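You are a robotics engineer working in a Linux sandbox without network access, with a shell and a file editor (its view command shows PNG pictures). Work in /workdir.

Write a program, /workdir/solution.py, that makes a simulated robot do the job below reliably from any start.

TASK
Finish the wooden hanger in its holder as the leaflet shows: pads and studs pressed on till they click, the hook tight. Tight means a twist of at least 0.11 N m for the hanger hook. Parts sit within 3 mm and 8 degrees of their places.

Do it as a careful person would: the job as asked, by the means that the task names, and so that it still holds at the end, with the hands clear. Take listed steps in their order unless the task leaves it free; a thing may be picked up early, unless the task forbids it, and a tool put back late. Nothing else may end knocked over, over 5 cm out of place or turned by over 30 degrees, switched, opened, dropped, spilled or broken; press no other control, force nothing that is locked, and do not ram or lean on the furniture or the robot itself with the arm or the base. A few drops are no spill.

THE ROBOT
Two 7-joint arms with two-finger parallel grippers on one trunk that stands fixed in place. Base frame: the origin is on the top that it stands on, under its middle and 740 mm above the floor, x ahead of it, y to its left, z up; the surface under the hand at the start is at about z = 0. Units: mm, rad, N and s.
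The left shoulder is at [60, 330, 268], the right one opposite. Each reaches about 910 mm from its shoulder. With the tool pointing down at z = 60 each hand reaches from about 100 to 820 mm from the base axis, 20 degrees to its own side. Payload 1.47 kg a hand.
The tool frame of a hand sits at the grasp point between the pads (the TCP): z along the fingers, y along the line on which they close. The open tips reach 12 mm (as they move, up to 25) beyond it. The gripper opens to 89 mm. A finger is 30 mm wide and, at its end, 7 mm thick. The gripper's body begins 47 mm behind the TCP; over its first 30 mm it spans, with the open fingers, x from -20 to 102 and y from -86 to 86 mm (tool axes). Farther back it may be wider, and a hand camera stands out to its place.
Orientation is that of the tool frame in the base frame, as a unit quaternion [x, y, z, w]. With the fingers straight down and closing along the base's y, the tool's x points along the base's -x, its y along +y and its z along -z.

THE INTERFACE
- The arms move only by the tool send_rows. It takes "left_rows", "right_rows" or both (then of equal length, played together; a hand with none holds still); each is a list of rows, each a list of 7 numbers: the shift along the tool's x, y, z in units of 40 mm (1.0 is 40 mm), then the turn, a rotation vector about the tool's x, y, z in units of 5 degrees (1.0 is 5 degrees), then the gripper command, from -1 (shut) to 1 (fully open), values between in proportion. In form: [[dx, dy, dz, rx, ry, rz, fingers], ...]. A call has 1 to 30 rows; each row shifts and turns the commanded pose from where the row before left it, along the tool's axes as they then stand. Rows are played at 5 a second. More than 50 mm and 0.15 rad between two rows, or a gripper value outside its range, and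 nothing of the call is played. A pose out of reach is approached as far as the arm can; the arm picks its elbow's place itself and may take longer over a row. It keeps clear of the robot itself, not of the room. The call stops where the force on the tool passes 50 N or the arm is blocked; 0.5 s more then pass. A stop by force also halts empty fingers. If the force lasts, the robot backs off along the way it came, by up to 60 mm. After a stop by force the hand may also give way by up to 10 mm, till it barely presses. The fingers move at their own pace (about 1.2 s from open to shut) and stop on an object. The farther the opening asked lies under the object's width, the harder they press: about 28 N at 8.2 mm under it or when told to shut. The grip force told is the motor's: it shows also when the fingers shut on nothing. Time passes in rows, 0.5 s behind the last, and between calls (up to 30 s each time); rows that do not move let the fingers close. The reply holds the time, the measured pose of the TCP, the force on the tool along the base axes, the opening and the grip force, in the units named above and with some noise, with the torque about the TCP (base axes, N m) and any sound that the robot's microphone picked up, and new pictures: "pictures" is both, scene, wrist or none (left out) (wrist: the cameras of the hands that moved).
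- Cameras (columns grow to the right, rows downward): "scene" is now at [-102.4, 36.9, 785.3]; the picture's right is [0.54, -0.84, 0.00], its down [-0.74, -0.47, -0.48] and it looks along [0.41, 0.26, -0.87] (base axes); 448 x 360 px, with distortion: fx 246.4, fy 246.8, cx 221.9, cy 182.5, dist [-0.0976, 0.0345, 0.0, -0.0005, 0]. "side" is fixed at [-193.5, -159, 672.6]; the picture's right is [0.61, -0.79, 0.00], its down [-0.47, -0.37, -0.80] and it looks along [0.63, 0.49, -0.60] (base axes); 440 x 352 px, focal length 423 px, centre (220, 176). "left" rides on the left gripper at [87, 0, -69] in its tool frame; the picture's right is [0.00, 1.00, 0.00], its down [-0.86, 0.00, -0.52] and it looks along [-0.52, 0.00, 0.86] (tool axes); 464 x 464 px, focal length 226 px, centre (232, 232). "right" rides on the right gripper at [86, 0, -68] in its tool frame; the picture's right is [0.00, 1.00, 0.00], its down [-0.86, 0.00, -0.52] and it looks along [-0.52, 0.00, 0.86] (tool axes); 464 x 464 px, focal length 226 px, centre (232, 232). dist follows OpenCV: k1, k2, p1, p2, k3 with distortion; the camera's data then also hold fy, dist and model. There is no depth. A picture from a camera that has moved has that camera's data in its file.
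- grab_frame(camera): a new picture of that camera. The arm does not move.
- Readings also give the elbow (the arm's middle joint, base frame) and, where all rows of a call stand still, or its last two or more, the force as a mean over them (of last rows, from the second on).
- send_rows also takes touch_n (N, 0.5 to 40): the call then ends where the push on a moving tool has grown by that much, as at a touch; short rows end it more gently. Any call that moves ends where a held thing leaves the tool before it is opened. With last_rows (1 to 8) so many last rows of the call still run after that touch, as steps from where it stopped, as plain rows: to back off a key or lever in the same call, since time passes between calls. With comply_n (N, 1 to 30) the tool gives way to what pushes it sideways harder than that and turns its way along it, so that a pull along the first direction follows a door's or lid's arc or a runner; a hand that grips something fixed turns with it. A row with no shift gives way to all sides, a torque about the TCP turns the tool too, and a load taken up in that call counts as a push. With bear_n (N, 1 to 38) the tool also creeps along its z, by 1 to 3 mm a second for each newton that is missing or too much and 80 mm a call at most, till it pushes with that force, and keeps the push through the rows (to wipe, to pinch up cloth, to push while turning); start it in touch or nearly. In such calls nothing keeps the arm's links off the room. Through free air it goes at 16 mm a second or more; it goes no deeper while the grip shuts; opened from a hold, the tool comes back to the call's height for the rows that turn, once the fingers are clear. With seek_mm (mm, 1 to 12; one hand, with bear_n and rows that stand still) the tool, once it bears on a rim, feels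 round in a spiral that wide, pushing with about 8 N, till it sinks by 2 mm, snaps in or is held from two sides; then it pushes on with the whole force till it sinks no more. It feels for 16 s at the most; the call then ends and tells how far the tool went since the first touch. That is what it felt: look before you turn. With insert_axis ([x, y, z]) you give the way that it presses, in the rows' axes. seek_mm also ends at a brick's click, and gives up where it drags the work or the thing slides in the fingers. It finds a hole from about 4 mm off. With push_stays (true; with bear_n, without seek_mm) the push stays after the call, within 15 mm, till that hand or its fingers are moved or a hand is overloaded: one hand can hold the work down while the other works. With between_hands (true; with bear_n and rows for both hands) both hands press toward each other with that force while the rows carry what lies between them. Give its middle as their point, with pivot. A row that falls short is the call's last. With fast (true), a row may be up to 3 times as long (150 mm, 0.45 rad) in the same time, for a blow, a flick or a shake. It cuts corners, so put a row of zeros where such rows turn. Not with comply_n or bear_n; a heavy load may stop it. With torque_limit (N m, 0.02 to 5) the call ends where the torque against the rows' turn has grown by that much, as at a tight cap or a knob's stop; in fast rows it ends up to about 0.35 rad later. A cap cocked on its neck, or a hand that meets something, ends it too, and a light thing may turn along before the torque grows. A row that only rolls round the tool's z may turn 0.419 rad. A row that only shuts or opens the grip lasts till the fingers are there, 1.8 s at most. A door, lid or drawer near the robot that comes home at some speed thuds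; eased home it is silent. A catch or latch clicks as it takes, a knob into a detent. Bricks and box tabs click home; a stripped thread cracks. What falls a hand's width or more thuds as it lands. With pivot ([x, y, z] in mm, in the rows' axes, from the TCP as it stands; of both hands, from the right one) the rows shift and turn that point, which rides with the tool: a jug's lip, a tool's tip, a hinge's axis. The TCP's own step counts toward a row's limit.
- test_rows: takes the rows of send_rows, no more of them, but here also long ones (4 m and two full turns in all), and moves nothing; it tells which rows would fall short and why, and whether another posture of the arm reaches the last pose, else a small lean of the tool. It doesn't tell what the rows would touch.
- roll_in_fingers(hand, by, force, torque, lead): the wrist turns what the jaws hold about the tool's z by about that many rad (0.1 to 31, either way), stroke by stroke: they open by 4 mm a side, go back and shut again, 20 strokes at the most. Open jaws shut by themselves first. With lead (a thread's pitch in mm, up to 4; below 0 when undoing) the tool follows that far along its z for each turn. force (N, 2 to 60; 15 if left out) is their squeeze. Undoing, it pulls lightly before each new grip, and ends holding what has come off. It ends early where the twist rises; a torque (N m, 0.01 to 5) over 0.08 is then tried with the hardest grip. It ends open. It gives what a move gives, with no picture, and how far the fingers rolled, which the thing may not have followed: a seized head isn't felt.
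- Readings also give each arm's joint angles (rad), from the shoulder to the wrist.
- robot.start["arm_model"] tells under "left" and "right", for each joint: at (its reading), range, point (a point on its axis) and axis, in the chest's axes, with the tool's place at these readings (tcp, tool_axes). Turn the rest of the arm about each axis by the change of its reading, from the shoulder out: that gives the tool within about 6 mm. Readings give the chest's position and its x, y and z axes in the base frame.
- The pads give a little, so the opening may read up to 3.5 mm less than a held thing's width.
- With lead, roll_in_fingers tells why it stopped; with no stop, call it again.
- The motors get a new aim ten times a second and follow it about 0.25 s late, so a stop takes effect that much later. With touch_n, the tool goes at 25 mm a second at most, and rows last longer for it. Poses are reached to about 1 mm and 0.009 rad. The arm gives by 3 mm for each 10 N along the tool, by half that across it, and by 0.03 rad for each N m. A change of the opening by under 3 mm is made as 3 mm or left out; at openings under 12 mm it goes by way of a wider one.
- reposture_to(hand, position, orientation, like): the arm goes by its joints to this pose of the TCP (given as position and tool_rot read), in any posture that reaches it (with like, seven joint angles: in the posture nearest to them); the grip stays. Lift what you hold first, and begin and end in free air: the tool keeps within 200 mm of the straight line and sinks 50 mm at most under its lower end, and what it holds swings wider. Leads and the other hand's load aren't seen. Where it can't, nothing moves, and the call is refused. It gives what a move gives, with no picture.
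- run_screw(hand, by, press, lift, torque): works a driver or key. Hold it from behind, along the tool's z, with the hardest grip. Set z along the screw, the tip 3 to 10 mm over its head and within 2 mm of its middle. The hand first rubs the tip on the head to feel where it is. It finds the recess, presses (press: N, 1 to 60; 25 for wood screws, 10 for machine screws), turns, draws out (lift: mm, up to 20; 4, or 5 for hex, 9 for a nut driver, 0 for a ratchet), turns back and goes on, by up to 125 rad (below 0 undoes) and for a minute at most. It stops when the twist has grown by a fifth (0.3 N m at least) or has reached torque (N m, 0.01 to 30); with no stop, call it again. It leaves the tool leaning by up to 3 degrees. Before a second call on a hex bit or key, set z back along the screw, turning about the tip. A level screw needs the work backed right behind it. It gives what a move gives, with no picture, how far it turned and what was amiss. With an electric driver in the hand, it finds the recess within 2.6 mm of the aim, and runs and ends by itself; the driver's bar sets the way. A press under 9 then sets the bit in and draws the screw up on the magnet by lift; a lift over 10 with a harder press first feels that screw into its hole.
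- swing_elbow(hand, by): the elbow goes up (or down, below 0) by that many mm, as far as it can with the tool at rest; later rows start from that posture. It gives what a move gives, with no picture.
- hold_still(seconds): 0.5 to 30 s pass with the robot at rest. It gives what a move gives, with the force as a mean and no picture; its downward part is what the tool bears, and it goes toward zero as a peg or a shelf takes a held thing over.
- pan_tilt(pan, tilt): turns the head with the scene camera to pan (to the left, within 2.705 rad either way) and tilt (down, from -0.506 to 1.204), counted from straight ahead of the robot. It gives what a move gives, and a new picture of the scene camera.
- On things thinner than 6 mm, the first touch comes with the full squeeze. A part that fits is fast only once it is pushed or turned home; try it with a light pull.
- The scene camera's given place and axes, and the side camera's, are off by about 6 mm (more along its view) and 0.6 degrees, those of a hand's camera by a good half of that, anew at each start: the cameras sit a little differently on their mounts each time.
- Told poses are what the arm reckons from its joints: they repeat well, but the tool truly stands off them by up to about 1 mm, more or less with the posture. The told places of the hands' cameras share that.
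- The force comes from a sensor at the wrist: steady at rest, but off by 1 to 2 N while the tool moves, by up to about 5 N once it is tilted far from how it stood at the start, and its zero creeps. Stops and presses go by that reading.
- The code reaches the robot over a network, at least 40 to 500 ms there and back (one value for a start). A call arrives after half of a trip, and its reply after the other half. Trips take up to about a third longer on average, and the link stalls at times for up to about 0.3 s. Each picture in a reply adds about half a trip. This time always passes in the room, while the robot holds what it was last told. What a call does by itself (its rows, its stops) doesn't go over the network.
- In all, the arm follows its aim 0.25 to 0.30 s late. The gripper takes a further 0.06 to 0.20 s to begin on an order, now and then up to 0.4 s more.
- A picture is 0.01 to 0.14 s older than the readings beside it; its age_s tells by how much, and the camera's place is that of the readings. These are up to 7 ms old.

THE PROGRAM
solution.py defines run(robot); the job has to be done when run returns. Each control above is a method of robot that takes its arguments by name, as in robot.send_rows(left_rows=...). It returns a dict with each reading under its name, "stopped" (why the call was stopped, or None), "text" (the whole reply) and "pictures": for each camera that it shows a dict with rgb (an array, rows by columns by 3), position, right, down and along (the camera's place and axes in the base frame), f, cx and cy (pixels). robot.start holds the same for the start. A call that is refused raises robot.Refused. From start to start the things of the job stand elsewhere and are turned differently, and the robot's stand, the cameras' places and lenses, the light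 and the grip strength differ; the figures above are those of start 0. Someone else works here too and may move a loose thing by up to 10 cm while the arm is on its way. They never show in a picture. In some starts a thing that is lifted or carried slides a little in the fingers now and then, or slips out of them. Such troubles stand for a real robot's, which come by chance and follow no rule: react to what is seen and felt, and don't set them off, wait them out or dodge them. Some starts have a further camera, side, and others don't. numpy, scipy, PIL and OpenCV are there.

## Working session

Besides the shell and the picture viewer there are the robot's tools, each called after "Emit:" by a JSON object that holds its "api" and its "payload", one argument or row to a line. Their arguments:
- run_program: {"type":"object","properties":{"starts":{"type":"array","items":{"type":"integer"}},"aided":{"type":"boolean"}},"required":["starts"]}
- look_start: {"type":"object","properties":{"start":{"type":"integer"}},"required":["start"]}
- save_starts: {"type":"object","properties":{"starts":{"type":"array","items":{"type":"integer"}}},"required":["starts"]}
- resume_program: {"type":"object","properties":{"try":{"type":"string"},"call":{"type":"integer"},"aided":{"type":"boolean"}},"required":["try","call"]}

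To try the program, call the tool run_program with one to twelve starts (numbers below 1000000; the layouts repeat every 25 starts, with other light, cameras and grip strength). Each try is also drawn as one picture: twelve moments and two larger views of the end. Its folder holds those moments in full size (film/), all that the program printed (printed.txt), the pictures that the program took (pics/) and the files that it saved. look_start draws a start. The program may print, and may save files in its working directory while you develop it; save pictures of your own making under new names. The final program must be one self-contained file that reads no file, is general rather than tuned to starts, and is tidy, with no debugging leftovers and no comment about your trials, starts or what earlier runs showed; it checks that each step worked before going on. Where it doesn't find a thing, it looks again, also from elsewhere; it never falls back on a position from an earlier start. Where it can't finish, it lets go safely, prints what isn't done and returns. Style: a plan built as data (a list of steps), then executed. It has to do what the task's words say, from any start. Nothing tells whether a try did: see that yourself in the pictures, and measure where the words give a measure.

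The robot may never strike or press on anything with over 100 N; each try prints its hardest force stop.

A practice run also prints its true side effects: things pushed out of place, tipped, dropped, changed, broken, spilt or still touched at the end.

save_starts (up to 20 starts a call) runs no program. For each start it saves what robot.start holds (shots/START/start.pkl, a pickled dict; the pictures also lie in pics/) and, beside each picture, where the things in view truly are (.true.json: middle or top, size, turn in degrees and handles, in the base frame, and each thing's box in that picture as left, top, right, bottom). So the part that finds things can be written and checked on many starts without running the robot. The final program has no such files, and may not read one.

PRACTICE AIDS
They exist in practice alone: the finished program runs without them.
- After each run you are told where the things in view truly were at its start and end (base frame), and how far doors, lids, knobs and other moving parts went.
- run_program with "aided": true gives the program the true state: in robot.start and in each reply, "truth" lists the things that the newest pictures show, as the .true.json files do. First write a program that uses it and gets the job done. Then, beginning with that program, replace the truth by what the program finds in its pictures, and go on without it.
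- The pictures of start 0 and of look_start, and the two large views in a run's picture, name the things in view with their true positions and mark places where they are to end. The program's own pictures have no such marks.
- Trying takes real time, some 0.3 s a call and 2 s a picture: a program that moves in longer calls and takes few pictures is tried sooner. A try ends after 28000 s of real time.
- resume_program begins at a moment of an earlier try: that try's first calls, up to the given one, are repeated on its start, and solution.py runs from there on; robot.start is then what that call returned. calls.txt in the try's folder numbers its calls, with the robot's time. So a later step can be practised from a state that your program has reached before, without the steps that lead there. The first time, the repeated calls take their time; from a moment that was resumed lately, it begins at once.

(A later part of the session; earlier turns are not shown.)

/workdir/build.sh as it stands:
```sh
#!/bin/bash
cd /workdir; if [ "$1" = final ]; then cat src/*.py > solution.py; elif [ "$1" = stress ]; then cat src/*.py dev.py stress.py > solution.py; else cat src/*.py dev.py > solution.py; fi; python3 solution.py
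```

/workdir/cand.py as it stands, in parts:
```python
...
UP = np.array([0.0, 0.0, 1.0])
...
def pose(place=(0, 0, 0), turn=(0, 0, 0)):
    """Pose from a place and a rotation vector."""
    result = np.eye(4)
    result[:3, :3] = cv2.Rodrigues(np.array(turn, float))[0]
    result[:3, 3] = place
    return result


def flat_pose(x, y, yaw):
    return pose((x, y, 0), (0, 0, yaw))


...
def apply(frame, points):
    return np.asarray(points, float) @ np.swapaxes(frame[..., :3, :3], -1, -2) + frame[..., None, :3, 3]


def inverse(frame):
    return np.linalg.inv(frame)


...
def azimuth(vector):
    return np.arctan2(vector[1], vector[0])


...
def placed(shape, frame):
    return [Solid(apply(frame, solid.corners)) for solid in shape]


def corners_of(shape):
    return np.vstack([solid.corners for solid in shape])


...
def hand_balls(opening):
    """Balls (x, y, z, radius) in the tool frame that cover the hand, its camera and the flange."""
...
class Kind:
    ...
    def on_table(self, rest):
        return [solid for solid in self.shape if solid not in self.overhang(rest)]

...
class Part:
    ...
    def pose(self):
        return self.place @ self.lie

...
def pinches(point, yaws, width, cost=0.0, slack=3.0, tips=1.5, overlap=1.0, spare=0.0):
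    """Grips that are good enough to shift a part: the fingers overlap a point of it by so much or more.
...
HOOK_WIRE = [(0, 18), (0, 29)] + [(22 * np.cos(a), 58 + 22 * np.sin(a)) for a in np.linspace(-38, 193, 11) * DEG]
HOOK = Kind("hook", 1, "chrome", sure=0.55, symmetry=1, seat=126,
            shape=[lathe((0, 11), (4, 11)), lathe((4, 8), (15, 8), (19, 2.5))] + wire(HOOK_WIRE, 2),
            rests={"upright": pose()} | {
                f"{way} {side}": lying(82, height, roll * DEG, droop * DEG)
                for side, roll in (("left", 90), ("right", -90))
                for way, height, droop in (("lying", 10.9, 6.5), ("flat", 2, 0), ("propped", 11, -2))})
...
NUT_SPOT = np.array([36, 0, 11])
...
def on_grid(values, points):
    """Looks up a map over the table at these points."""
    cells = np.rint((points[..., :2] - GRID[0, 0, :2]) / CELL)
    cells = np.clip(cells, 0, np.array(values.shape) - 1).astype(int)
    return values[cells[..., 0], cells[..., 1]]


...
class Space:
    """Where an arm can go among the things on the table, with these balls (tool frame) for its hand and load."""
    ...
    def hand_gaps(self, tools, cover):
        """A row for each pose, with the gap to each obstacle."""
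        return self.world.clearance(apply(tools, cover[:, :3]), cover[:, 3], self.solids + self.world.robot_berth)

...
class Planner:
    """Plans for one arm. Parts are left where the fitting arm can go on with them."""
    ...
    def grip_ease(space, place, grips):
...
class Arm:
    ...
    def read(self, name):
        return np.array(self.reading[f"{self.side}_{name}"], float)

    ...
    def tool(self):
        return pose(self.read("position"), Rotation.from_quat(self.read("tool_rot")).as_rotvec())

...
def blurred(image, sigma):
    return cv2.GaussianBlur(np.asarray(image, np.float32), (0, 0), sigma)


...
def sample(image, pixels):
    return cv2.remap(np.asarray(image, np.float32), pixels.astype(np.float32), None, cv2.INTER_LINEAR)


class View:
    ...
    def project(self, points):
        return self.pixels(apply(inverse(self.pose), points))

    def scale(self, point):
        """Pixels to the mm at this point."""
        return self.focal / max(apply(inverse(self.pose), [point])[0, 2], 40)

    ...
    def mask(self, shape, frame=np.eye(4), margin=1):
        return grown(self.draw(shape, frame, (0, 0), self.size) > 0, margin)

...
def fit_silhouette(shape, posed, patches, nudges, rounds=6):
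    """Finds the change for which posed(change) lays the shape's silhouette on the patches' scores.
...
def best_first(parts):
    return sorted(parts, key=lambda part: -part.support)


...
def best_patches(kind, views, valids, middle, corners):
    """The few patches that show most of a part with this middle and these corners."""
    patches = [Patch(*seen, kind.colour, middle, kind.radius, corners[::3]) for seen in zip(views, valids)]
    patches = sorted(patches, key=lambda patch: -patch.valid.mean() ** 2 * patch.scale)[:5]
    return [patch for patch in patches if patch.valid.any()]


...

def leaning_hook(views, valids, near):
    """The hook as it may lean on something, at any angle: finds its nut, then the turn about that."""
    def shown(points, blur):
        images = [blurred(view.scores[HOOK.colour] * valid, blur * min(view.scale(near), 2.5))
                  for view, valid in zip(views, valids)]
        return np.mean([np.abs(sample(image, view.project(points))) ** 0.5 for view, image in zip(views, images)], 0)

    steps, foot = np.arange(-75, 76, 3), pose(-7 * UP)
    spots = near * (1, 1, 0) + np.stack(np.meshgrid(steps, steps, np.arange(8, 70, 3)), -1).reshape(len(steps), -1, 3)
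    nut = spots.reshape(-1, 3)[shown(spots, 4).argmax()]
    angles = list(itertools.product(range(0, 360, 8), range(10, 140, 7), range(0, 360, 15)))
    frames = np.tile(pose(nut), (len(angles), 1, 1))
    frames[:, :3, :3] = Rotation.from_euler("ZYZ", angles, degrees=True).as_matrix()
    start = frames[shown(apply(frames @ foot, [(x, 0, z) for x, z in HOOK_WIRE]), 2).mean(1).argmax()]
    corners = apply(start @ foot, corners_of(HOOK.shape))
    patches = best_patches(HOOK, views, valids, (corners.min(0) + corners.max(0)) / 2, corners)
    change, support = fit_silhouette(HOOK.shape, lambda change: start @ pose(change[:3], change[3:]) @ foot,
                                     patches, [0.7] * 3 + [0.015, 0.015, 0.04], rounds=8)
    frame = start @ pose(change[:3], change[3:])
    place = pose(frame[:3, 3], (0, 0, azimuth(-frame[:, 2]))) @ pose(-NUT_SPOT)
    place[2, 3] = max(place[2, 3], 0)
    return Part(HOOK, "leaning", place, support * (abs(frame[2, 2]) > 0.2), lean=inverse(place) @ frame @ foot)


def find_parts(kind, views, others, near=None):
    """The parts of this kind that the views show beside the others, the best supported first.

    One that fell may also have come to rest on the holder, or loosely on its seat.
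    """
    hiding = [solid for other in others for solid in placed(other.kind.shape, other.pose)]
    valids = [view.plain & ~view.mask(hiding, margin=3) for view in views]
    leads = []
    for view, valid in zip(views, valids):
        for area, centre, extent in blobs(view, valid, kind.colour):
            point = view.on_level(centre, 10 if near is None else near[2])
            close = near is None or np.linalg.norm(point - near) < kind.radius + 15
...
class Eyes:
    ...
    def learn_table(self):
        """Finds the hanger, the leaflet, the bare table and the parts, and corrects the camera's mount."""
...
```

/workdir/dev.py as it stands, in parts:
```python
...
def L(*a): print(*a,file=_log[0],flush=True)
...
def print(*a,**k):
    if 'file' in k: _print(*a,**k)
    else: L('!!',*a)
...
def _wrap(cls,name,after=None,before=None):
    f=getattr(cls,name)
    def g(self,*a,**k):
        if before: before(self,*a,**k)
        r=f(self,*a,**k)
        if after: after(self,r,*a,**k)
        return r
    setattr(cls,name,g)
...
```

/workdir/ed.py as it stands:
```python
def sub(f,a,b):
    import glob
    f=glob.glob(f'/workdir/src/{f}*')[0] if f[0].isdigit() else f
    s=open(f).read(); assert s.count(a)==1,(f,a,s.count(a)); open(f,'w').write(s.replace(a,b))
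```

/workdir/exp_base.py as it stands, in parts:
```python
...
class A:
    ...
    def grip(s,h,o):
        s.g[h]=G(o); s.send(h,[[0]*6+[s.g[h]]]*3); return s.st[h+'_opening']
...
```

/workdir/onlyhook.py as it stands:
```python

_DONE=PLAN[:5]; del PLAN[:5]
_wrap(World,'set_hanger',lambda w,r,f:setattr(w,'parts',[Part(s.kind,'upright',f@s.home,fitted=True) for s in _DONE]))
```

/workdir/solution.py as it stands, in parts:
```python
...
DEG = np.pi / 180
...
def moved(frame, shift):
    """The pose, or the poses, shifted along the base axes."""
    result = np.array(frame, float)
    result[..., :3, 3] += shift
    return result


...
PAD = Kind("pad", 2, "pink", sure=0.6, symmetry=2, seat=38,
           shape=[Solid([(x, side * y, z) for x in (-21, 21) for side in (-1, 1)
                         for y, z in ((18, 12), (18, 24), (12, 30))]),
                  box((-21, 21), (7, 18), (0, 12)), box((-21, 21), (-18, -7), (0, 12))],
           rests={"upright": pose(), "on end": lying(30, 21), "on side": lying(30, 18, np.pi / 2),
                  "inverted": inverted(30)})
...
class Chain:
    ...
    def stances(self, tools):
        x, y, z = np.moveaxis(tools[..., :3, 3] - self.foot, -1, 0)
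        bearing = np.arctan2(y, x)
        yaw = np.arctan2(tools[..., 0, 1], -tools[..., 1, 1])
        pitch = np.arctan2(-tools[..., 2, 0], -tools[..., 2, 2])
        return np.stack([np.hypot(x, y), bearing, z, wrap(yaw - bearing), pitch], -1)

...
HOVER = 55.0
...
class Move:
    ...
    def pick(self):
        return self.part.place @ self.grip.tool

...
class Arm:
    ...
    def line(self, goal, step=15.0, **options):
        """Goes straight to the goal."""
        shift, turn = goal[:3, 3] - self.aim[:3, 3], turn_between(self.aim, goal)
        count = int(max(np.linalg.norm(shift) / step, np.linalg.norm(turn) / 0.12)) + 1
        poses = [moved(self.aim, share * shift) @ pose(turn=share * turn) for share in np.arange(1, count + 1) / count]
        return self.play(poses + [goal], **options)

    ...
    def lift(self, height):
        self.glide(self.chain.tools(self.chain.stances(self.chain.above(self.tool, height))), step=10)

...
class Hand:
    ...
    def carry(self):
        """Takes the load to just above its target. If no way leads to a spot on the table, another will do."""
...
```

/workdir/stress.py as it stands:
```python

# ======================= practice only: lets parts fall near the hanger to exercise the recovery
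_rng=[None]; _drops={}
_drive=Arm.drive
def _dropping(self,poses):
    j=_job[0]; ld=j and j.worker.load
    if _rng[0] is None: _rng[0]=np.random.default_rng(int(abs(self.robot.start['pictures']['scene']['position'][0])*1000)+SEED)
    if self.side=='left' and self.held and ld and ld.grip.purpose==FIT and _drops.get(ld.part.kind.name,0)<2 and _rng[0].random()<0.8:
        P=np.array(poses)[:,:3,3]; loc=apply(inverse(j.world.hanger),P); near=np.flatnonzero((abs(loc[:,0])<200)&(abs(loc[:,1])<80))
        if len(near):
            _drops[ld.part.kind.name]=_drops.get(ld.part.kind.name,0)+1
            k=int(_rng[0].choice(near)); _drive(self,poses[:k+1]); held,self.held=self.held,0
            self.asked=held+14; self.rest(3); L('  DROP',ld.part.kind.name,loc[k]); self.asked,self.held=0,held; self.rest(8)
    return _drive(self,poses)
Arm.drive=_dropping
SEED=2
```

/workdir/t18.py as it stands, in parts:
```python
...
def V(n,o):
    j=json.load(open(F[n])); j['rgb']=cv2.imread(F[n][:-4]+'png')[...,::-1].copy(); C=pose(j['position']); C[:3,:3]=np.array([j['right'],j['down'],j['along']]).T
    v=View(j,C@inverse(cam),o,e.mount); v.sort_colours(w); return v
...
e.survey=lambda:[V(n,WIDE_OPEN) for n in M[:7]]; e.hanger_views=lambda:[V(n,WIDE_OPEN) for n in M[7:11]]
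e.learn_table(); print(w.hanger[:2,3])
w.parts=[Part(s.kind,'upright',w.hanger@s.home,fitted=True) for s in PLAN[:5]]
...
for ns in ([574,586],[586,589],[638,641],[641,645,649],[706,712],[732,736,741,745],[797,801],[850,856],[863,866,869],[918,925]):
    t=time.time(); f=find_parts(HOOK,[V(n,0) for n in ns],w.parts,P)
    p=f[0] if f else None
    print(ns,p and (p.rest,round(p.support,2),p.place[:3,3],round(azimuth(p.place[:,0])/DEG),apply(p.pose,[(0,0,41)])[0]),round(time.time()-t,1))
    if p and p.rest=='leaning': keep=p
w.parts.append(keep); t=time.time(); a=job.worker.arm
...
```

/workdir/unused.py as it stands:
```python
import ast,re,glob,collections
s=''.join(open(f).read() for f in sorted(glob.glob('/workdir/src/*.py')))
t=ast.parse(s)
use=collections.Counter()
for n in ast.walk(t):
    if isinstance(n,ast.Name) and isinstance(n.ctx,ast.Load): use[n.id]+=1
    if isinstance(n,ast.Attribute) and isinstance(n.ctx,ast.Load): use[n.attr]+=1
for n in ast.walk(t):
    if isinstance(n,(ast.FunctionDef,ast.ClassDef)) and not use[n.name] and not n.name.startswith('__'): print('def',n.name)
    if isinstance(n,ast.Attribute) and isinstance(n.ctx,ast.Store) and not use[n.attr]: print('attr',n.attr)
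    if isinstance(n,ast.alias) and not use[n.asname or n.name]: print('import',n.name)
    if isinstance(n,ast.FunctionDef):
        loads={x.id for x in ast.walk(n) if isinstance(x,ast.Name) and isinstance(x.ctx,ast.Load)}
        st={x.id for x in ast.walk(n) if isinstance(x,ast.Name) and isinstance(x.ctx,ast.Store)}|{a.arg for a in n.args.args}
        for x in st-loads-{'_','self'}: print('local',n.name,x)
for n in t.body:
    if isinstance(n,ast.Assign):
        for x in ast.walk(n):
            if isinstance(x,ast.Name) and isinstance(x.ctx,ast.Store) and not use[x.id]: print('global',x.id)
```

```bash
cd /workdir && python3 - <<'EOF'
from ed import sub
sub('65', """    change, part.support = fit_silhouette(
        kind.on_table(part.rest), lambda change: place @ flat_pose(*change) @ lie,
        best_patches(kind, views, valids, part.middle, part.corners), (0.7, 0.7, 1 / kind.radius))""",
"""    patches = best_patches(kind, views, valids, part.middle, part.corners)
    change, part.support = fit_silhouette(kind.on_table(part.rest), lambda change: place @ flat_pose(*change) @ lie,
                                          patches, (0.7, 0.7, 1 / kind.radius))""")
EOF
cat src/*.py > cand.py; python3 -m pyflakes cand.py 2>&1 | head -3; python3 t18.py 2>&1 | tail -14 | sed 's/array//g; s/np.float64//g'
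```

```text
python3.13: No module named pyflakes
[412.  337.7]
[574, 586] ('lying left', (0.46), ([377.6, 296.4,  12. ]), 119, ([377.5, 296.6,  18.3])) 5.4
[586, 589] ('upright', (0.42), ([365.7, 325.7,   0. ]), -43, ([365.7, 325.7,  41. ])) 21.2
[638, 641] ('upright', (0.58), ([364.5, 323. ,   0. ]), 61, ([364.5, 323. ,  41. ])) 23.3
[641, 645, 649] ('upright', (0.46), ([364.8, 321.9,   0. ]), 62, ([364.8, 321.9,  41. ])) 18.4
[706, 712] ('leaning', (0.58), ([384. , 354.7,   0. ]), -120, ([373.2, 336.3,  40.7])) 29.0
[732, 736, 741, 745] ('lying left', (0.54), ([386.9, 347.3,  12. ]), -134, ([386.8, 347.1,  18.3])) 30.4
[797, 801] ('leaning', (0.64), ([386.1, 352.5,   0. ]), -125, ([375.4, 337.1,  40. ])) 34.7
[850, 856] ('leaning', (0.72), ([389.4, 350.7,   0.6]), -131, ([381.5, 341.7,  35.7])) 19.0
[863, 866, 869] ('leaning', (0.45), ([344.5, 293.2,   1.6]), 59, ([355.4, 311.4,  43.3])) 13.7
[918, 925] ('leaning', (0.57), ([383.2, 355.4,   0. ]), -118, ([373.6, 337.4,  40.9])) 20.9
660 None 0.24071788787841797
```

```bash
cd /workdir && python3 - <<'EOF'
import re
s=open('src/65_vision.py').read()
a=s.index('def leaning_hook'); b=s.index('def find_parts')
s=s[:a]+'''def leaning_hook(views, valids, near):
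    """The hook as it may lean on something, at any angle: finds its nut, then the turn about that."""
    def stands_out(points, radius):
        contrasts = []
        for view, valid in zip(views, valids):
            score, blur = view.scores[HOOK.colour] * valid, radius * min(view.scale(near), 2.5)
            contrasts.append(sample(blurred(score, blur) - blurred(score, 3 * blur), view.project(points)))
        return np.sqrt(np.maximum(contrasts, 0)).mean(0)

    def refined(start):
        corners = apply(start @ foot, corners_of(HOOK.shape))
        patches = best_patches(HOOK, views, valids, (corners.min(0) + corners.max(0)) / 2, corners)
        change, support = fit_silhouette(HOOK.shape, lambda change: start @ pose(change[:3], change[3:]) @ foot,
                                         patches, [0.7] * 3 + [0.015, 0.015, 0.04], rounds=10)
        frame = start @ pose(change[:3], change[3:])
        place = pose(frame[:3, 3], (0, 0, azimuth(-frame[:, 2]))) @ pose(-NUT_SPOT)
        place[2, 3] = max(place[2, 3], 0)
        return Part(HOOK, "leaning", place, support * (abs(frame[2, 2]) > 0.2), lean=inverse(place) @ frame @ foot)

    steps, foot = np.arange(-75, 76, 3), pose(-7 * UP)
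    spots = near * (1, 1, 0) + np.stack(np.meshgrid(steps, steps, np.arange(8, 70, 3)), -1).reshape(len(steps), -1, 3)
    nut = spots.reshape(-1, 3)[stands_out(spots, 6).argmax()]
    angles = list(itertools.product(range(0, 360, 8), range(10, 140, 5), range(0, 360, 15)))
    frames = np.tile(pose(nut), (len(angles), 1, 1))
    frames[:, :3, :3] = Rotation.from_euler("ZYZ", angles, degrees=True).as_matrix()
    wires = apply(frames @ foot, [(x, 0, z) for x, z in HOOK_WIRE])
    matches, fits = stands_out(wires, 2).mean(1), []
    for _ in range(4):
        best = matches.argmax()
        fits.append(refined(frames[best]))
        matches[np.linalg.norm(wires - wires[best], axis=2).max(1) < 12] = 0
    return best_first(fits)[0]


'''+s[b:]
open('src/65_vision.py','w').write(s)
t=open('t18.py').read()
t=t.replace("f=find_parts(HOOK,[V(n,0) for n in ns],w.parts,P)","vs=[V(n,0) for n in ns]; hid=[s for o in w.parts for s in placed(o.kind.shape,o.pose)]; f=[leaning_hook(vs,[v.plain&~v.mask(hid,margin=3) for v in vs],P+(-15,-15,0))]")
t=t.replace("if p and p.rest=='leaning': keep=p","if ns[0]==850: keep=p").replace("e.learn_table()","e.gather_parts=lambda v:True; e.learn_table()")
open('t18.py','w').write(t)
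EOF
cat src/*.py > cand.py; python3 t18.py 2>&1 | tail -14 | sed 's/array//g; s/np.float64//g'
```

```text
[412.  337.7]
[574, 586] ('leaning', (0.45), ([392. , 346.6,   0. ]), -133, ([384.3, 338.5,  32.3])) 0.7
[586, 589] ('leaning', (0.7), ([390.2, 351.5,   0.5]), -130, ([382.5, 342.5,  35.6])) 1.0
[638, 641] ('leaning', (0.66), ([377.4, 358.5,   0.2]), -110, ([369.1, 335.6,  43.2])) 0.8
[641, 645, 649] ('leaning', (0.73), ([389.9, 350.5,   0. ]), -131, ([382.1, 341.5,  34.8])) 1.1
[706, 712] ('leaning', (0.66), ([389.2, 351.7,   2.2]), -130, ([381.3, 342.1,  37.7])) 0.8
[732, 736, 741, 745] ('leaning', (0.74), ([389.8, 351.3,   0.5]), -131, ([381.9, 342.2,  35.6])) 1.6
[797, 801] ('leaning', (0.73), ([389.4, 351.4,   0.6]), -131, ([381.4, 342.1,  36. ])) 0.9
[850, 856] ('leaning', (0.72), ([388.9, 350.7,   0.9]), -132, ([381. , 341.8,  35.8])) 0.9
[863, 866, 869] ('leaning', (0.69), ([391.1, 355.3,   0. ]), -130, ([381.5, 344. ,  35.7])) 1.2
[918, 925] ('leaning', (0.67), ([389.2, 351.8,   2.2]), -130, ([381.4, 342.3,  37.6])) 0.8
660 None 0.23962664604187012
```

```bash
cd /workdir && cat >> t18.py <<'EOF'
sp=Space(a.chain,w,[keep]); G=HOOK.grips['leaning']; E=Planner.grip_ease(sp,keep.place,G); print('usable',(E>0).sum(),E.max(),'nut',apply(keep.place,[NUT_SPOT]))
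T=keep.place@np.array([g.tool for g in G]); print('over table',on_grid(w.table,apply(T,[(0,0,20)])[:,0]).sum())
g=sp.hand_gaps(T,hand_balls(30)); print('clear',(g.min(1)>0).sum(),(g<=0).sum(0),w.table.sum())
EOF
sed -i 's/^for ns in (.*/import sys\nfor ns in eval(sys.argv[1]):/' t18.py; python3 t18.py "[[850,856]]" 2>&1 | tail -5
```

```text
660 None 0.22698354721069336
usable 0 -0.09359585477749306 nut [[365.  323.8  11.9]]
over table 660
clear 6 [146   0   0   8  10 290 284 118 146   0   0 198  10 642 504  14   0   0
   0   4 292   0  22 188  18   0   0   0   0   0] 21382
```

```bash
cd /workdir && python3 - <<'EOF'
from ed import sub
sub('15', """pinches(NUT_SPOT, (0, 20, -20, 40, -40, 180, 160, 200, 140, 220), 22, slack=7)
                       if grip.tool[0, 2] < -0.1], "lying left", rise=0.5)""",
"""pinches(NUT_SPOT, np.r_[-60:61:12, 120:241:12], 22, slack=7)
                       if grip.tool[0, 2] < 0.01 and grip.tool[0, 3] > NUT_SPOT[0] + 3], "lying left", rise=0.5)""")
EOF
cat src/*.py > cand.py; python3 t18.py "[[850,856]]" 2>&1 | tail -4 | sed 's/array//g; s/np.float64//g' | cut -c1-160
```

```text
usable 6 0.24957397495370515 nut [[365.  323.8  11.9]]
over table 976
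clear 36 [276   0   0  34  48 408 430 228 246   0   0 278  40 874 576  30   0   0
   0  18 392   0  98 362  40   0   0   0   0   0] 21382
```

```bash
cd /workdir && cat >> t18.py <<'EOF'
for k in np.flatnonzero(E>0): print(round(E[k],2),G[k].tool[:3,3]-NUT_SPOT,a.chain.stances(T[k])[3:]/DEG,G[k].opening)
EOF
python3 t18.py "[[850,856]]" 2>&1 | grep -v "^ \|^clear\|^over" | tail -8 | sed 's/array//g; s/np.float64//g' | cut -c1-160; ./build.sh && cat onlyhook.py >> solution.py
```

```text
976 (([354.2, 326. ,  27.3]), ([-10.8,  -0. ]), 40, ([310., 125.,   0.])) 0.5086464881896973
usable 6 0.24957397495370515 nut [[365.  323.8  11.9]]
0.05 [ 5.5 -9.5 15.4] [-10.8  -0. ] 40
0.14 [ 5.5 -9.5 15.4] [-10.8  -0. ] 30
0.25 [  6.7 -11.7  15.4] [-10.9  -0. ] 40
0.25 [  6.7 -11.7  15.4] [-10.9  -0. ] 30
0.05 [12.8 -9.3 17.3] [-165.7    8. ] 40
0.05 [12.8 -9.3 17.3] [-165.7    8. ] 30
```

Emit:
{"api": "resume_program", "payload": {
  "try": "065_start116",
  "call": 640,
  "aided": true
}}

```text
start 116: the program ran to its end; ended at 1605 s after 242 calls; force stops 0; side effects: none; picture: runs/067_start116/film.png
truly, at the start (base frame, mm): size ring middle [329.0, 314.0, 8.0], turned -20.0 degrees; shoulder pad middle [154.0, 148.0, 15.0], turned 109.0 degrees; strap stud middle [365.0, 473.0, 8.0], turned -167.0 degrees; shoulder pad middle [228.0, 315.0, 15.0], turned -71.0 degrees; strap stud middle [208.0, 517.0, 8.0], turned -81.0 degrees; hanger hook middle [280.0, 425.0, 7.0], turned -87.0 degrees; small blue t-shirt middle [411.0, -191.0, 24.0], its own corners (two of the hem, then the upper outer ends) [[394.0, -169.0, 2.0], [353.0, -124.0, 3.0], [374.0, -115.0, 4.0], [466.0, -237.0, 1.0]], the middle of its top edge [421.0, -72.0, 2.0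], 26% lying open; small wooden hanger middle [412.0, 338.0, 75.0], turned -91.0 degrees; hanger leaflet middle [625.0, 310.0, 133.0], turned -95.0 degrees
truly, at the end (base frame, mm): size ring middle [512.0, 300.0, 8.0], turned -12.0 degrees; shoulder pad middle [261.0, 144.0, 18.0], turned 8.0 degrees; strap stud middle [413.0, 405.0, 91.0], turned 90.0 degrees; shoulder pad middle [415.0, 462.0, 54.0], turned 88.0 degrees; strap stud middle [410.0, 271.0, 91.0], turned -123.0 degrees; hanger hook middle [412.0, 338.0, 167.0], turned -82.0 degrees; folded orange t-shirt middle [377.0, -533.0, 30.0], turned -90.0 degrees; folded white t-shirt middle [384.0, -539.0, 10.0], turned -93.0 degrees; small blue t-shirt middle [411.0, -191.0, 24.0], its own corners (two of the hem, then the upper outer ends) [[394.0, -169.0, 2.0], [353.0, -124.0, 3.0], [374.0, -115.0, 4.0], [466.0, -237.0, 1.0]], the middle of its top edge [421.0, -72.0, 2.0], 26% lying open
```

```bash
cd /workdir && grep -c . runs/067_start116/log.txt; grep "leaning\|TIGHT\|!!" runs/067_start116/log.txt | cut -c1-120 | head; ./build.sh
```

```text
27
 see [14, 15] True hook leaning [274.7 156.9  77.9] 0.58  ([277.0, 158.0, 23.0], -22.0, 72)
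 see [14, 15, 16] True hook leaning [274.4 155.7  79.2] 0.59  ([277.0, 158.0, 23.0], -22.0, 72)
    TIGHT True 0.71 6.4
!! The hanger is finished.
```

Emit:
{"api": "run_program", "payload": {
  "starts": [116,103],
  "aided": true
}}

```text
start 116: the program ran to its end; ended at 1079 s after 606 calls; force stops 0; side effects: none; picture: runs/068_start116/film.png
truly, at the start (base frame, mm): size ring middle [329.0, 314.0, 8.0], turned -20.0 degrees; shoulder pad middle [154.0, 148.0, 15.0], turned 109.0 degrees; strap stud middle [365.0, 473.0, 8.0], turned -167.0 degrees; shoulder pad middle [228.0, 315.0, 15.0], turned -71.0 degrees; strap stud middle [208.0, 517.0, 8.0], turned -81.0 degrees; hanger hook middle [280.0, 425.0, 7.0], turned -87.0 degrees; small blue t-shirt middle [411.0, -191.0, 24.0], its own corners (two of the hem, then the upper outer ends) [[394.0, -169.0, 2.0], [353.0, -124.0, 3.0], [374.0, -115.0, 4.0], [466.0, -237.0, 1.0]], the middle of its top edge [421.0, -72.0, 2.0], 26% lying open; small wooden hanger middle [412.0, 338.0, 75.0], turned -91.0 degrees; hanger leaflet middle [625.0, 310.0, 133.0], turned -95.0 degrees
truly, at the end (base frame, mm): size ring middle [412.0, 337.0, 118.0], turned -41.0 degrees; shoulder pad middle [408.0, 213.0, 53.0], turned 89.0 degrees; strap stud middle [414.0, 404.0, 91.0], turned 71.0 degrees; shoulder pad middle [415.0, 461.0, 53.0], turned 88.0 degrees; strap stud middle [410.0, 270.0, 91.0], turned -143.0 degrees; hanger hook middle [412.0, 337.0, 167.0], turned -90.0 degrees; folded orange t-shirt middle [377.0, -533.0, 30.0], turned -90.0 degrees; folded white t-shirt middle [384.0, -539.0, 10.0], turned -93.0 degrees; small blue t-shirt middle [411.0, -191.0, 24.0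], its own corners (two of the hem, then the upper outer ends) [[394.0, -169.0, 2.0], [353.0, -124.0, 3.0], [374.0, -115.0, 4.0], [466.0, -237.0, 1.0]], the middle of its top edge [421.0, -72.0, 2.0], 26% lying open

start 103: the program ran to its end; ended at 2532 s after 1212 calls; force stops 0; side effects: none; picture: runs/068_start103/film.png
truly, at the start (base frame, mm): size ring middle [373.0, 156.0, 8.0], turned 67.0 degrees; shoulder pad middle [348.0, 317.0, 15.0], turned -119.0 degrees; strap stud middle [279.0, 244.0, 8.0], turned 35.0 degrees; shoulder pad middle [189.0, 236.0, 15.0], turned 9.0 degrees; strap stud middle [280.0, 303.0, 8.0], turned -91.0 degrees; hanger hook middle [442.0, 372.0, 41.0], turned 112.0 degrees; small wooden hanger middle [466.0, 259.0, 75.0], turned -102.0 degrees; hanger leaflet middle [663.0, 170.0, 133.0], turned -105.0 degrees; small blue t-shirt middle [370.0, -261.0, 24.0], its own corners (two of the hem, then the upper outer ends) [[358.0, -236.0, 2.0], [326.0, -184.0, 3.0], [348.0, -180.0, 4.0], [416.0, -316.0, 1.0]], the middle of its top edge [401.0, -146.0, 2.0], 26% lying open
truly, at the end (base frame, mm): size ring middle [490.0, 253.0, 120.0], turned 61.0 degrees; shoulder pad middle [500.0, 378.0, 57.0], turned -102.0 degrees; strap stud middle [470.0, 189.0, 93.0], turned -10.0 degrees; shoulder pad middle [450.0, 135.0, 56.0], turned -102.0 degrees; strap stud middle [497.0, 320.0, 94.0], turned 140.0 degrees; hanger hook middle [311.0, 230.0, 41.0], turned 152.0 degrees; folded orange t-shirt middle [275.0, -591.0, 30.0], turned -100.0 degrees; small blue t-shirt middle [370.0, -261.0, 24.0], its own corners (two of the hem, then the upper outer ends) [[358.0, -236.0, 2.0], [326.0,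 -184.0, 3.0], [348.0, -180.0, 4.0], [416.0, -316.0, 1.0]], the middle of its top edge [401.0, -146.0, 2.0], 26% lying open; folded white t-shirt middle [280.0, -598.0, 10.0], turned -103.0 degrees
```

```bash
cd /workdir && cp final_062.py solution.py; for d in runs/068_*; do echo $d; grep "leaning\|TIGHT\|!!\|cpu\|Error" $d/log.txt | cut -c1-120 | head -16; done
```

```text
runs/068_start103
!! press on the left stud: the part slipped out of the fingers
!! press on the left stud: the part slipped out of the fingers
!! slip the size ring over the post: the fingers closed to 0.0 mm on the size ring
!! screw the hook tight: the part slipped out of the fingers
!! screw the hook tight: the part slipped out of the fingers
!! screw the hook tight: the part slipped out of the fingers
!! screw the hook tight: the hook does not lie as it seemed to
!! screw the hook tight: the part slipped out of the fingers
!! screw the hook tight: the part slipped out of the fingers
!! screw the hook tight: the part slipped out of the fingers
!! screw the hook tight: the part slipped out of the fingers
!! screw the hook tight: the hook does not lie as it seemed to
!! screw the hook tight: the hook stopped -3.5 mm above home
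!! screw the hook tight: the part slipped out of the fingers
!! screw the hook tight: the part slipped out of the fingers
!! screw the hook tight: the hook stopped -3.9 mm above home
runs/068_start116
!! slip the size ring over the post: the size ring has slid in the fingers
    TIGHT True 0.2 0.2
!! The hanger is finished.
cpu 185
```

```bash
cd /workdir; grep -n "hook" runs/068_start103/log.txt | grep -v " see \[[0-9]*\] " | sed -n 2,46p | sed 's/screw the hook tight: the //; s/ out of the fingers//; s/\.0//g; s/ see \[[0-9, ]*\]//; s/ hook//; s/  */ /g' | awk '!/True/ || (++n%2==1)' | cut -c1-105; python3 - <<'EOF'
import glob,pickle
last=None
for f in sorted(glob.glob('/workdir/runs/068_start103/snap*.pkl')):
    z=pickle.load(open(f,'rb')); t=[(t['centre'],t['tilt']) for t in z['truth'] if 'wooden' in t['name']]
    if t and (last is None or abs(t[0][1]-last)>1): print(f[-7:-4],z['time_s'],t); last=t[0][1]
EOF
```

```text
89: True upright [440.9 372.4 110.6] 0.73 ([442, 372, 41], 112, 0)
90:t=949.1 left FIT r383b6z65y104p-0 w 4 24 -> r411b-10z191y-82p-0 [464.9 258. -91.7]
92:!! part slipped
96: True propped right [ 433.6 378.3 -166.4] 0.65 ([437, 378, 13], 104, 87)
97:t=1005.3 left SHIFT r341b7z26y7p-0 w 22 40 -> r311b-13z27y-107p-0 [345. 230. 60.]
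99: True lying right [343.3 227.5 59.7] 0.7 ([344, 226, 7], -30, 97)
100:t=1074.8 left TURN r304b-18z26y78p-63 w 16 38 -> r273b-18z28y78p34 [310. 230. -30.]
102:!! part slipped
106: True lying right [339.6 225.8 62.3] 0.69 ([343, 225, 7], -28, 97)
107:t=1144.1 left TURN r300b-18z26y81p-63 w 16 30 -> r301b-16z28y91p34 [345. 230. -15.]
109: True upright [344.5 231.2 -15.2] 0.84 ([345, 232, 41], -15, 0)
110:t=1213.8 left FIT r301b-19z65y4p-0 w 4 40 -> r411b-10z191y-82p-0 [464.9 258. -91.7]
115:!! part slipped
120: False upright [434.5 251.4 0. ] 0.85 ([213, 249, 7], 67, 97)
122: True lying left [210.6 247.2 -22.8] 0.61 ([213, 249, 7], 67, 97)
123:t=1315.3 left SHIFT r210b-28z29y5p15 w 22 40 -> r281b-31z29y76p15 [275. 160. 45.]
125: True lying left [273. 160.4 44.1] 0.67 ([276, 161, 7], 134, 97)
126:t=1366.9 left TURN r274b-36z26y80p-63 w 16 38 -> r277b-34z28y79p34 [275. 160. 135.]
128:!! does not lie as it seemed to
129: True lying left [276.6 162.8 44.9] 0.55 ([276, 161, 7], 134, 97)
130:t=1391.4 left TURN r275b-35z26y80p-63 w 16 30 -> r277b-34z28y79p34 [275. 160. 135.]
132:!! part slipped
134: True lying left [274.4 164.2 48.9] 0.66 ([276, 164, 7], 138, 97)
135:t=1438.3 left TURN r272b-35z26y84p-63 w 16 38 -> r277b-34z28y79p34 [275. 160. 135.]
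137: True upright [276.3 160.2 138.2] 0.84 ([278, 161, 41], 137, 0)
138:t=1495.4 left FIT r275b-38z65y-4p-0 w 4 40 -> r411b-10z191y98p-0 [464.9 258. -91.7]
143:!! part slipped
147: False upright [417.8 234. 0. ] 0.85 ([215, 255, 7], -102, 97)
151: True lying right [211.6 254.2 -10.3] 0.68 ([215, 255, 7], -102, 97)
152:t=1606 left SHIFT r207b-24z29y13p15 w 22 40 -> r278b-14z29y74p15 [310. 230. 60.]
154:!! part slipped
156: True lying right [237.8 250.3 -27.6] 0.68 ([241, 249, 7], -118, 97)
157:t=1646.7 left SHIFT r232b-25z28y-3p8 w 22 40 -> r303b-20z28y-70p8 [345. 265. -90.]
001 22.0 [([466.0, 259.0, 75.0], 0)]
070 1068.5 [([476.0, 256.0, 78.0], 10)]
133 2224.2 [([480.0, 255.0, 78.0], 15)]
136 2263.6 [([480.0, 255.0, 78.0], 13)]
```

```bash
cd /workdir && python3 - <<'EOF'
import glob,pickle
for f in sorted(glob.glob('/workdir/runs/068_start103/snap*.pkl'))[54:71]:
    z=pickle.load(open(f,'rb')); print(f[-7:-4],z['time_s'],[int(x) for x in z['left_position']],[(t['name'][-4:],*map(int,t['centre']),t['tilt']) for t in z['truth'] if t['name'][-4:] in ('nger','hook') or t['name'][-3:]=='pad' and t['centre'][1]>300])
EOF
sed -n 83,95p runs/068_start103/log.txt | cut -c1-120
```

```text
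054 831.5 [370, 155, 103] [(' pad', 492, 381, 53, 0), ('hook', 442, 372, 41, 0), ('nger', 467, 259, 75, 0)]
055 837.9 [372, 157, 82] [(' pad', 492, 381, 53, 0), ('hook', 442, 372, 41, 0), ('nger', 467, 259, 75, 0)]
056 854.7 [346, 157, 99] [(' pad', 492, 381, 53, 0), ('hook', 442, 372, 41, 0), ('nger', 467, 259, 75, 0)]
057 860.3 [372, 180, 100] [(' pad', 492, 381, 53, 0), ('hook', 442, 372, 41, 0), ('nger', 467, 259, 75, 0)]
058 863.8 [356, 236, 100] [(' pad', 492, 381, 53, 0), ('hook', 442, 372, 41, 0), ('nger', 467, 259, 75, 0)]
059 869.1 [350, 167, 89] [(' pad', 492, 381, 53, 0), ('hook', 442, 372, 41, 0), ('nger', 467, 259, 75, 0)]
060 874.0 [362, 215, 82] [(' pad', 492, 381, 53, 0), ('hook', 442, 372, 41, 0), ('nger', 467, 259, 75, 0)]
061 892.4 [464, 257, 193] [(' pad', 492, 381, 53, 0), ('hook', 442, 372, 41, 0), ('nger', 467, 259, 75, 0)]
062 940.1 [441, 358, 163] [(' pad', 492, 380, 53, 0), ('hook', 442, 372, 41, 0), ('nger', 467, 259, 75, 0)]
063 949.1 [489, 385, 154] [(' pad', 492, 380, 53, 0), ('hook', 442, 372, 41, 0), ('nger', 467, 259, 75, 0)]
064 962.0 [440, 372, 119] [(' pad', 492, 380, 53, 0), ('hook', 442, 372, 41, 0), ('nger', 467, 259, 75, 0)]
065 987.3 [356, 349, 163] [(' pad', 492, 380, 53, 0), ('hook', 437, 378, 13, 87), ('nger', 467, 259, 75, 0)]
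066 995.7 [394, 388, 154] [(' pad', 492, 380, 53, 0), ('hook', 437, 378, 13, 87), ('nger', 467, 259, 75, 0)]
067 1000.9 [395, 340, 154] [(' pad', 492, 380, 53, 0), ('hook', 437, 378, 13, 87), ('nger', 467, 259, 75, 0)]
068 1005.3 [353, 315, 154] [(' pad', 492, 380, 53, 0), ('hook', 437, 378, 13, 87), ('nger', 467, 259, 75, 0)]
069 1024.3 [398, 370, 81] [(' pad', 492, 380, 53, 0), ('hook', 437, 378, 13, 87), ('nger', 467, 259, 75, 0)]
070 1068.5 [353, 242, 133] [(' pad', 498, 378, 58, 10), ('hook', 344, 226, 7, 97), ('nger', 476, 256, 78, 10)]
    play 0.0 held 20.4 20.4
    touc2.5 [-0.1  0.5 14.6] F [ 1.1 -0.1  0.7] o 20.4   
    bear5 seek4 [-0.2 -1.5 -0.8] F [1.9 1.1 4.9] o 20.4   
    touc2.5 [ 0.3 -1.8 -0.8] F [1.4 0.  0.6] o 20.4   
    top 0.5
    top 0.4
 see [62, 63] True hook upright [440.9 372.4 110.6] 0.73  ([442.0, 372.0, 41.0], 112.0, 0)
t=949.1 left FIT hook r383b6z65y104p-0 w 4 24 -> r411b-10z191y-82p-0 [464.9 258.  -91.7]
 see [62, 63, 64] True hook upright [442.1 373.4 111. ] 0.73  ([442.0, 372.0, 41.0], 112.0, 0)
!! screw the hook tight: the part slipped out of the fingers
  slip at [323.4 361.3 118.8] r265b7z119y104p-0
 see [66] False blind ([437.0, 378.0, 13.0], 104.0, 87)
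 see [67] False blind ([437.0, 378.0, 13.0], 104.0, 87)
```

```bash
cd /workdir && python3 - <<'EOF'
from ed import sub
sub('80', """        self.load, arm.held = move, width
        arm.lift(HOVER)
        self.carry()
        self.planner.failures.remove(grip)
""", '''        self.load, arm.held = move, width
        self.draw_out()
        arm.lift(HOVER)
        self.carry()
        self.planner.failures.remove(grip)

    def draw_out(self):
        """Slides a load that reaches under the hanger or a pad out to the side, so that it does not lift them."""
        arm, hanger = self.arm, self.world.hanger
        along, across, height = apply(inverse(hanger), self.load.part.corners).T
        side = np.sign((inverse(hanger) @ arm.tool)[1, 3])
        way = np.max(24 - side * across[(np.abs(along) < 150) & (height < PAD.seat - 2)], initial=0)
        if way > 2:
            arm.line(moved(arm.aim, 1.5 * UP + side * way * hanger[:3, 1]), step=2, touch_n=3)
''')
EOF
awk '$2>=985 && $2<=990' runs/068_start103/calls.txt; ./build.sh && cat onlyhook.py >> solution.py && cat >> solution.py <<'EOF'
_wrap(Hand,'draw_out',lambda s,r:L('   DRAWN',s.arm.tool[:3,3]-s.load.pick[:3,3]))
EOF
```

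```text
531 986.4 s send_rows
532 987.3 s send_rows
```

Emit:
{"api": "resume_program", "payload": {
  "try": "068_start103",
  "call": 531,
  "aided": true
}}

```text
start 103: the program ran to its end; ended at 1500 s after 228 calls; force stops 0; side effects: none; picture: runs/069_start103/film.png
truly, at the start (base frame, mm): size ring middle [373.0, 156.0, 8.0], turned 67.0 degrees; shoulder pad middle [348.0, 317.0, 15.0], turned -119.0 degrees; strap stud middle [279.0, 244.0, 8.0], turned 35.0 degrees; shoulder pad middle [189.0, 236.0, 15.0], turned 9.0 degrees; strap stud middle [280.0, 303.0, 8.0], turned -91.0 degrees; hanger hook middle [442.0, 372.0, 41.0], turned 112.0 degrees; small wooden hanger middle [466.0, 259.0, 75.0], turned -102.0 degrees; hanger leaflet middle [663.0, 170.0, 133.0], turned -105.0 degrees; small blue t-shirt middle [370.0, -261.0, 24.0], its own corners (two of the hem, then the upper outer ends) [[358.0, -236.0, 2.0], [326.0, -184.0, 3.0], [348.0, -180.0, 4.0], [416.0, -316.0, 1.0]], the middle of its top edge [401.0, -146.0, 2.0], 26% lying open
truly, at the end (base frame, mm): size ring middle [466.0, 258.0, 118.0], turned 51.0 degrees; shoulder pad middle [492.0, 380.0, 53.0], turned -102.0 degrees; strap stud middle [452.0, 193.0, 91.0], turned -10.0 degrees; shoulder pad middle [441.0, 137.0, 53.0], turned -103.0 degrees; strap stud middle [480.0, 324.0, 91.0], turned 141.0 degrees; hanger hook middle [466.0, 258.0, 167.0], turned -102.0 degrees; folded orange t-shirt middle [275.0, -591.0, 30.0], turned -100.0 degrees; small blue t-shirt middle [370.0, -261.0, 24.0], its own corners (two of the hem, then the upper outer ends) [[358.0, -236.0, 2.0], [326.0, -184.0, 3.0], [348.0, -180.0, 4.0], [416.0, -316.0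, 1.0]], the middle of its top edge [401.0, -146.0, 2.0], 26% lying open; folded white t-shirt middle [280.0, -598.0, 10.0], turned -103.0 degrees
```

```bash
cd /workdir && cp final_062.py solution.py; d=$(ls -d runs/*_start103 | tail -1); grep -v "blind\|^hanger" $d/log.txt | head -9 | cut -c1-125; grep "TIGHT\|!!" $d/log.txt | tail -4
```

```text
parts [0, 1, 2, 3, 4, 5, 6, 7, 8, 9, 10] hook propped right [ 436.  377. -166.] 0.74;
 see [11, 12] True hook propped right [ 435.6  379.1 -166.7] 0.69  ([437.0, 378.0, 13.0], 104.0, 87)
t=1120.4 left SHIFT hook r343b7z26y6p-0 w 22 40 -> r311b-13z27y-107p-0 [345. 230.  60.]
 see [11, 12, 13] True hook propped right [ 434.4  378.3 -166.9] 0.71  ([437.0, 378.0, 13.0], 104.0, 87)
   DRAWN [-8.3  2.3  0.5]
 see [14, 15] True hook lying right [343.8 229.6  60.1] 0.71  ([345.0, 228.0, 7.0], -30.0, 97)
t=1189.7 left TURN hook r303b-18z26y78p-63 w 16 38 -> r273b-18z28y78p34 [310. 230. -30.]
 see [14, 15, 16] True hook lying right [344.3 230.1  59.7] 0.69  ([345.0, 228.0, 7.0], -30.0, 97)
   DRAWN [-0.2  0.2 -0.5]
!! screw the hook tight: the part slipped out of the fingers
    TIGHT True 0.23 -0.4
!! The hanger is finished.
```

```bash
cd /workdir && ./build.sh final && cp solution.py final_070.py && cp -r src src_bak_070 && python3 unused.py; awk 'length>120' solution.py; grep -n -i "open(\|pickle\|truth\|start [0-9]\|trial" solution.py; wc -l solution.py
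```

```text
def run
2059 solution.py
```

Emit:
{"api": "run_program", "payload": {
  "starts": [128,145]
}}

```text
start 128: the program ran to its end; ended at 1387 s after 700 calls; force stops 0; side effects: none; picture: runs/070_start128/film.png
truly, at the start (base frame, mm): size ring middle [373.0, 156.0, 8.0], turned 67.0 degrees; shoulder pad middle [348.0, 317.0, 15.0], turned -119.0 degrees; strap stud middle [279.0, 244.0, 8.0], turned 35.0 degrees; shoulder pad middle [189.0, 236.0, 15.0], turned 9.0 degrees; strap stud middle [280.0, 303.0, 8.0], turned -91.0 degrees; hanger hook middle [442.0, 372.0, 41.0], turned 112.0 degrees; hanger leaflet middle [663.0, 170.0, 133.0], turned -105.0 degrees; small wooden hanger middle [466.0, 259.0, 75.0], turned -102.0 degrees; small blue t-shirt middle [370.0, -261.0, 24.0], its own corners (two of the hem, then the upper outer ends) [[358.0, -236.0, 2.0], [326.0, -184.0, 3.0], [348.0, -180.0, 4.0], [416.0, -316.0, 1.0]], the middle of its top edge [401.0, -146.0, 2.0], 26% lying open
truly, at the end (base frame, mm): size ring middle [467.0, 259.0, 118.0], turned 136.0 degrees; shoulder pad middle [492.0, 380.0, 53.0], turned -102.0 degrees; strap stud middle [453.0, 193.0, 91.0], turned 78.0 degrees; shoulder pad middle [441.0, 138.0, 53.0], turned -102.0 degrees; strap stud middle [480.0, 324.0, 91.0], turned 2.0 degrees; hanger hook middle [467.0, 259.0, 167.0], turned -102.0 degrees; folded orange t-shirt middle [275.0, -591.0, 30.0], turned -100.0 degrees; small blue t-shirt middle [370.0, -261.0, 24.0], its own corners (two of the hem, then the upper outer ends) [[358.0, -236.0, 2.0], [326.0, -184.0, 3.0], [348.0, -180.0, 4.0], [416.0, -316.0, 1.0]], the middle of its top edge [401.0, -146.0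, 2.0], 26% lying open; folded white t-shirt middle [280.0, -598.0, 10.0], turned -103.0 degrees
press on the right stud: the fingers closed to 0.0 mm on the stud
press on the right pad: the part slipped out of the fingers
press on the right pad: the fingers closed to 29.7 mm on the pad
press on the right pad: the part slipped out of the fingers
press on the right pad: the part slipped out of the fingers
press on the right pad: the part slipped out of the fingers
press on the right pad: the part slipped out of the fingers
screw the hook tight: the part slipped out of the fingers
The hanger is finished.

start 145: the program ran to its end; ended at 1067 s after 511 calls; force stops 0; side effects: none; picture: runs/070_start145/film.png
truly, at the start (base frame, mm): size ring middle [460.0, 559.0, 8.0], turned -156.0 degrees; shoulder pad middle [232.0, 456.0, 15.0], turned -49.0 degrees; strap stud middle [159.0, 205.0, 8.0], turned 60.0 degrees; shoulder pad middle [137.0, 394.0, 15.0], turned 119.0 degrees; strap stud middle [397.0, 109.0, 8.0], turned 109.0 degrees; hanger hook middle [315.0, 331.0, 41.0], turned 12.0 degrees; small blue t-shirt middle [347.0, -161.0, 24.0], its own corners (two of the hem, then the upper outer ends) [[331.0, -138.0, 2.0], [292.0, -91.0, 3.0], [313.0, -83.0, 4.0], [401.0, -208.0, 1.0]], the middle of its top edge [361.0, -42.0, 2.0], 26% lying open; small wooden hanger middle [366.0, 368.0, 75.0], turned -93.0 degrees; hanger leaflet middle [589.0, 353.0, 133.0], turned -92.0 degrees
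truly, at the end (base frame, mm): size ring middle [366.0, 368.0, 118.0], turned -109.0 degrees; shoulder pad middle [373.0, 492.0, 53.0], turned -94.0 degrees; strap stud middle [370.0, 435.0, 91.0], turned -169.0 degrees; shoulder pad middle [358.0, 245.0, 53.0], turned 86.0 degrees; strap stud middle [362.0, 302.0, 91.0], turned -86.0 degrees; hanger hook middle [366.0, 368.0, 167.0], turned -93.0 degrees; folded orange t-shirt middle [301.0, -501.0, 30.0], turned -92.0 degrees; folded white t-shirt middle [308.0, -507.0, 10.0], turned -95.0 degrees; small blue t-shirt middle [347.0, -161.0, 24.0], its own corners (two of the hem, then the upper outer ends) [[331.0, -138.0, 2.0], [292.0, -91.0, 3.0], [313.0, -83.0, 4.0], [401.0, -208.0, 1.0]], the middle of its top edge [361.0, -42.0, 2.0], 26% lying open
press on the right pad: the pad does not lie as it seemed to
The hanger is finished.
```

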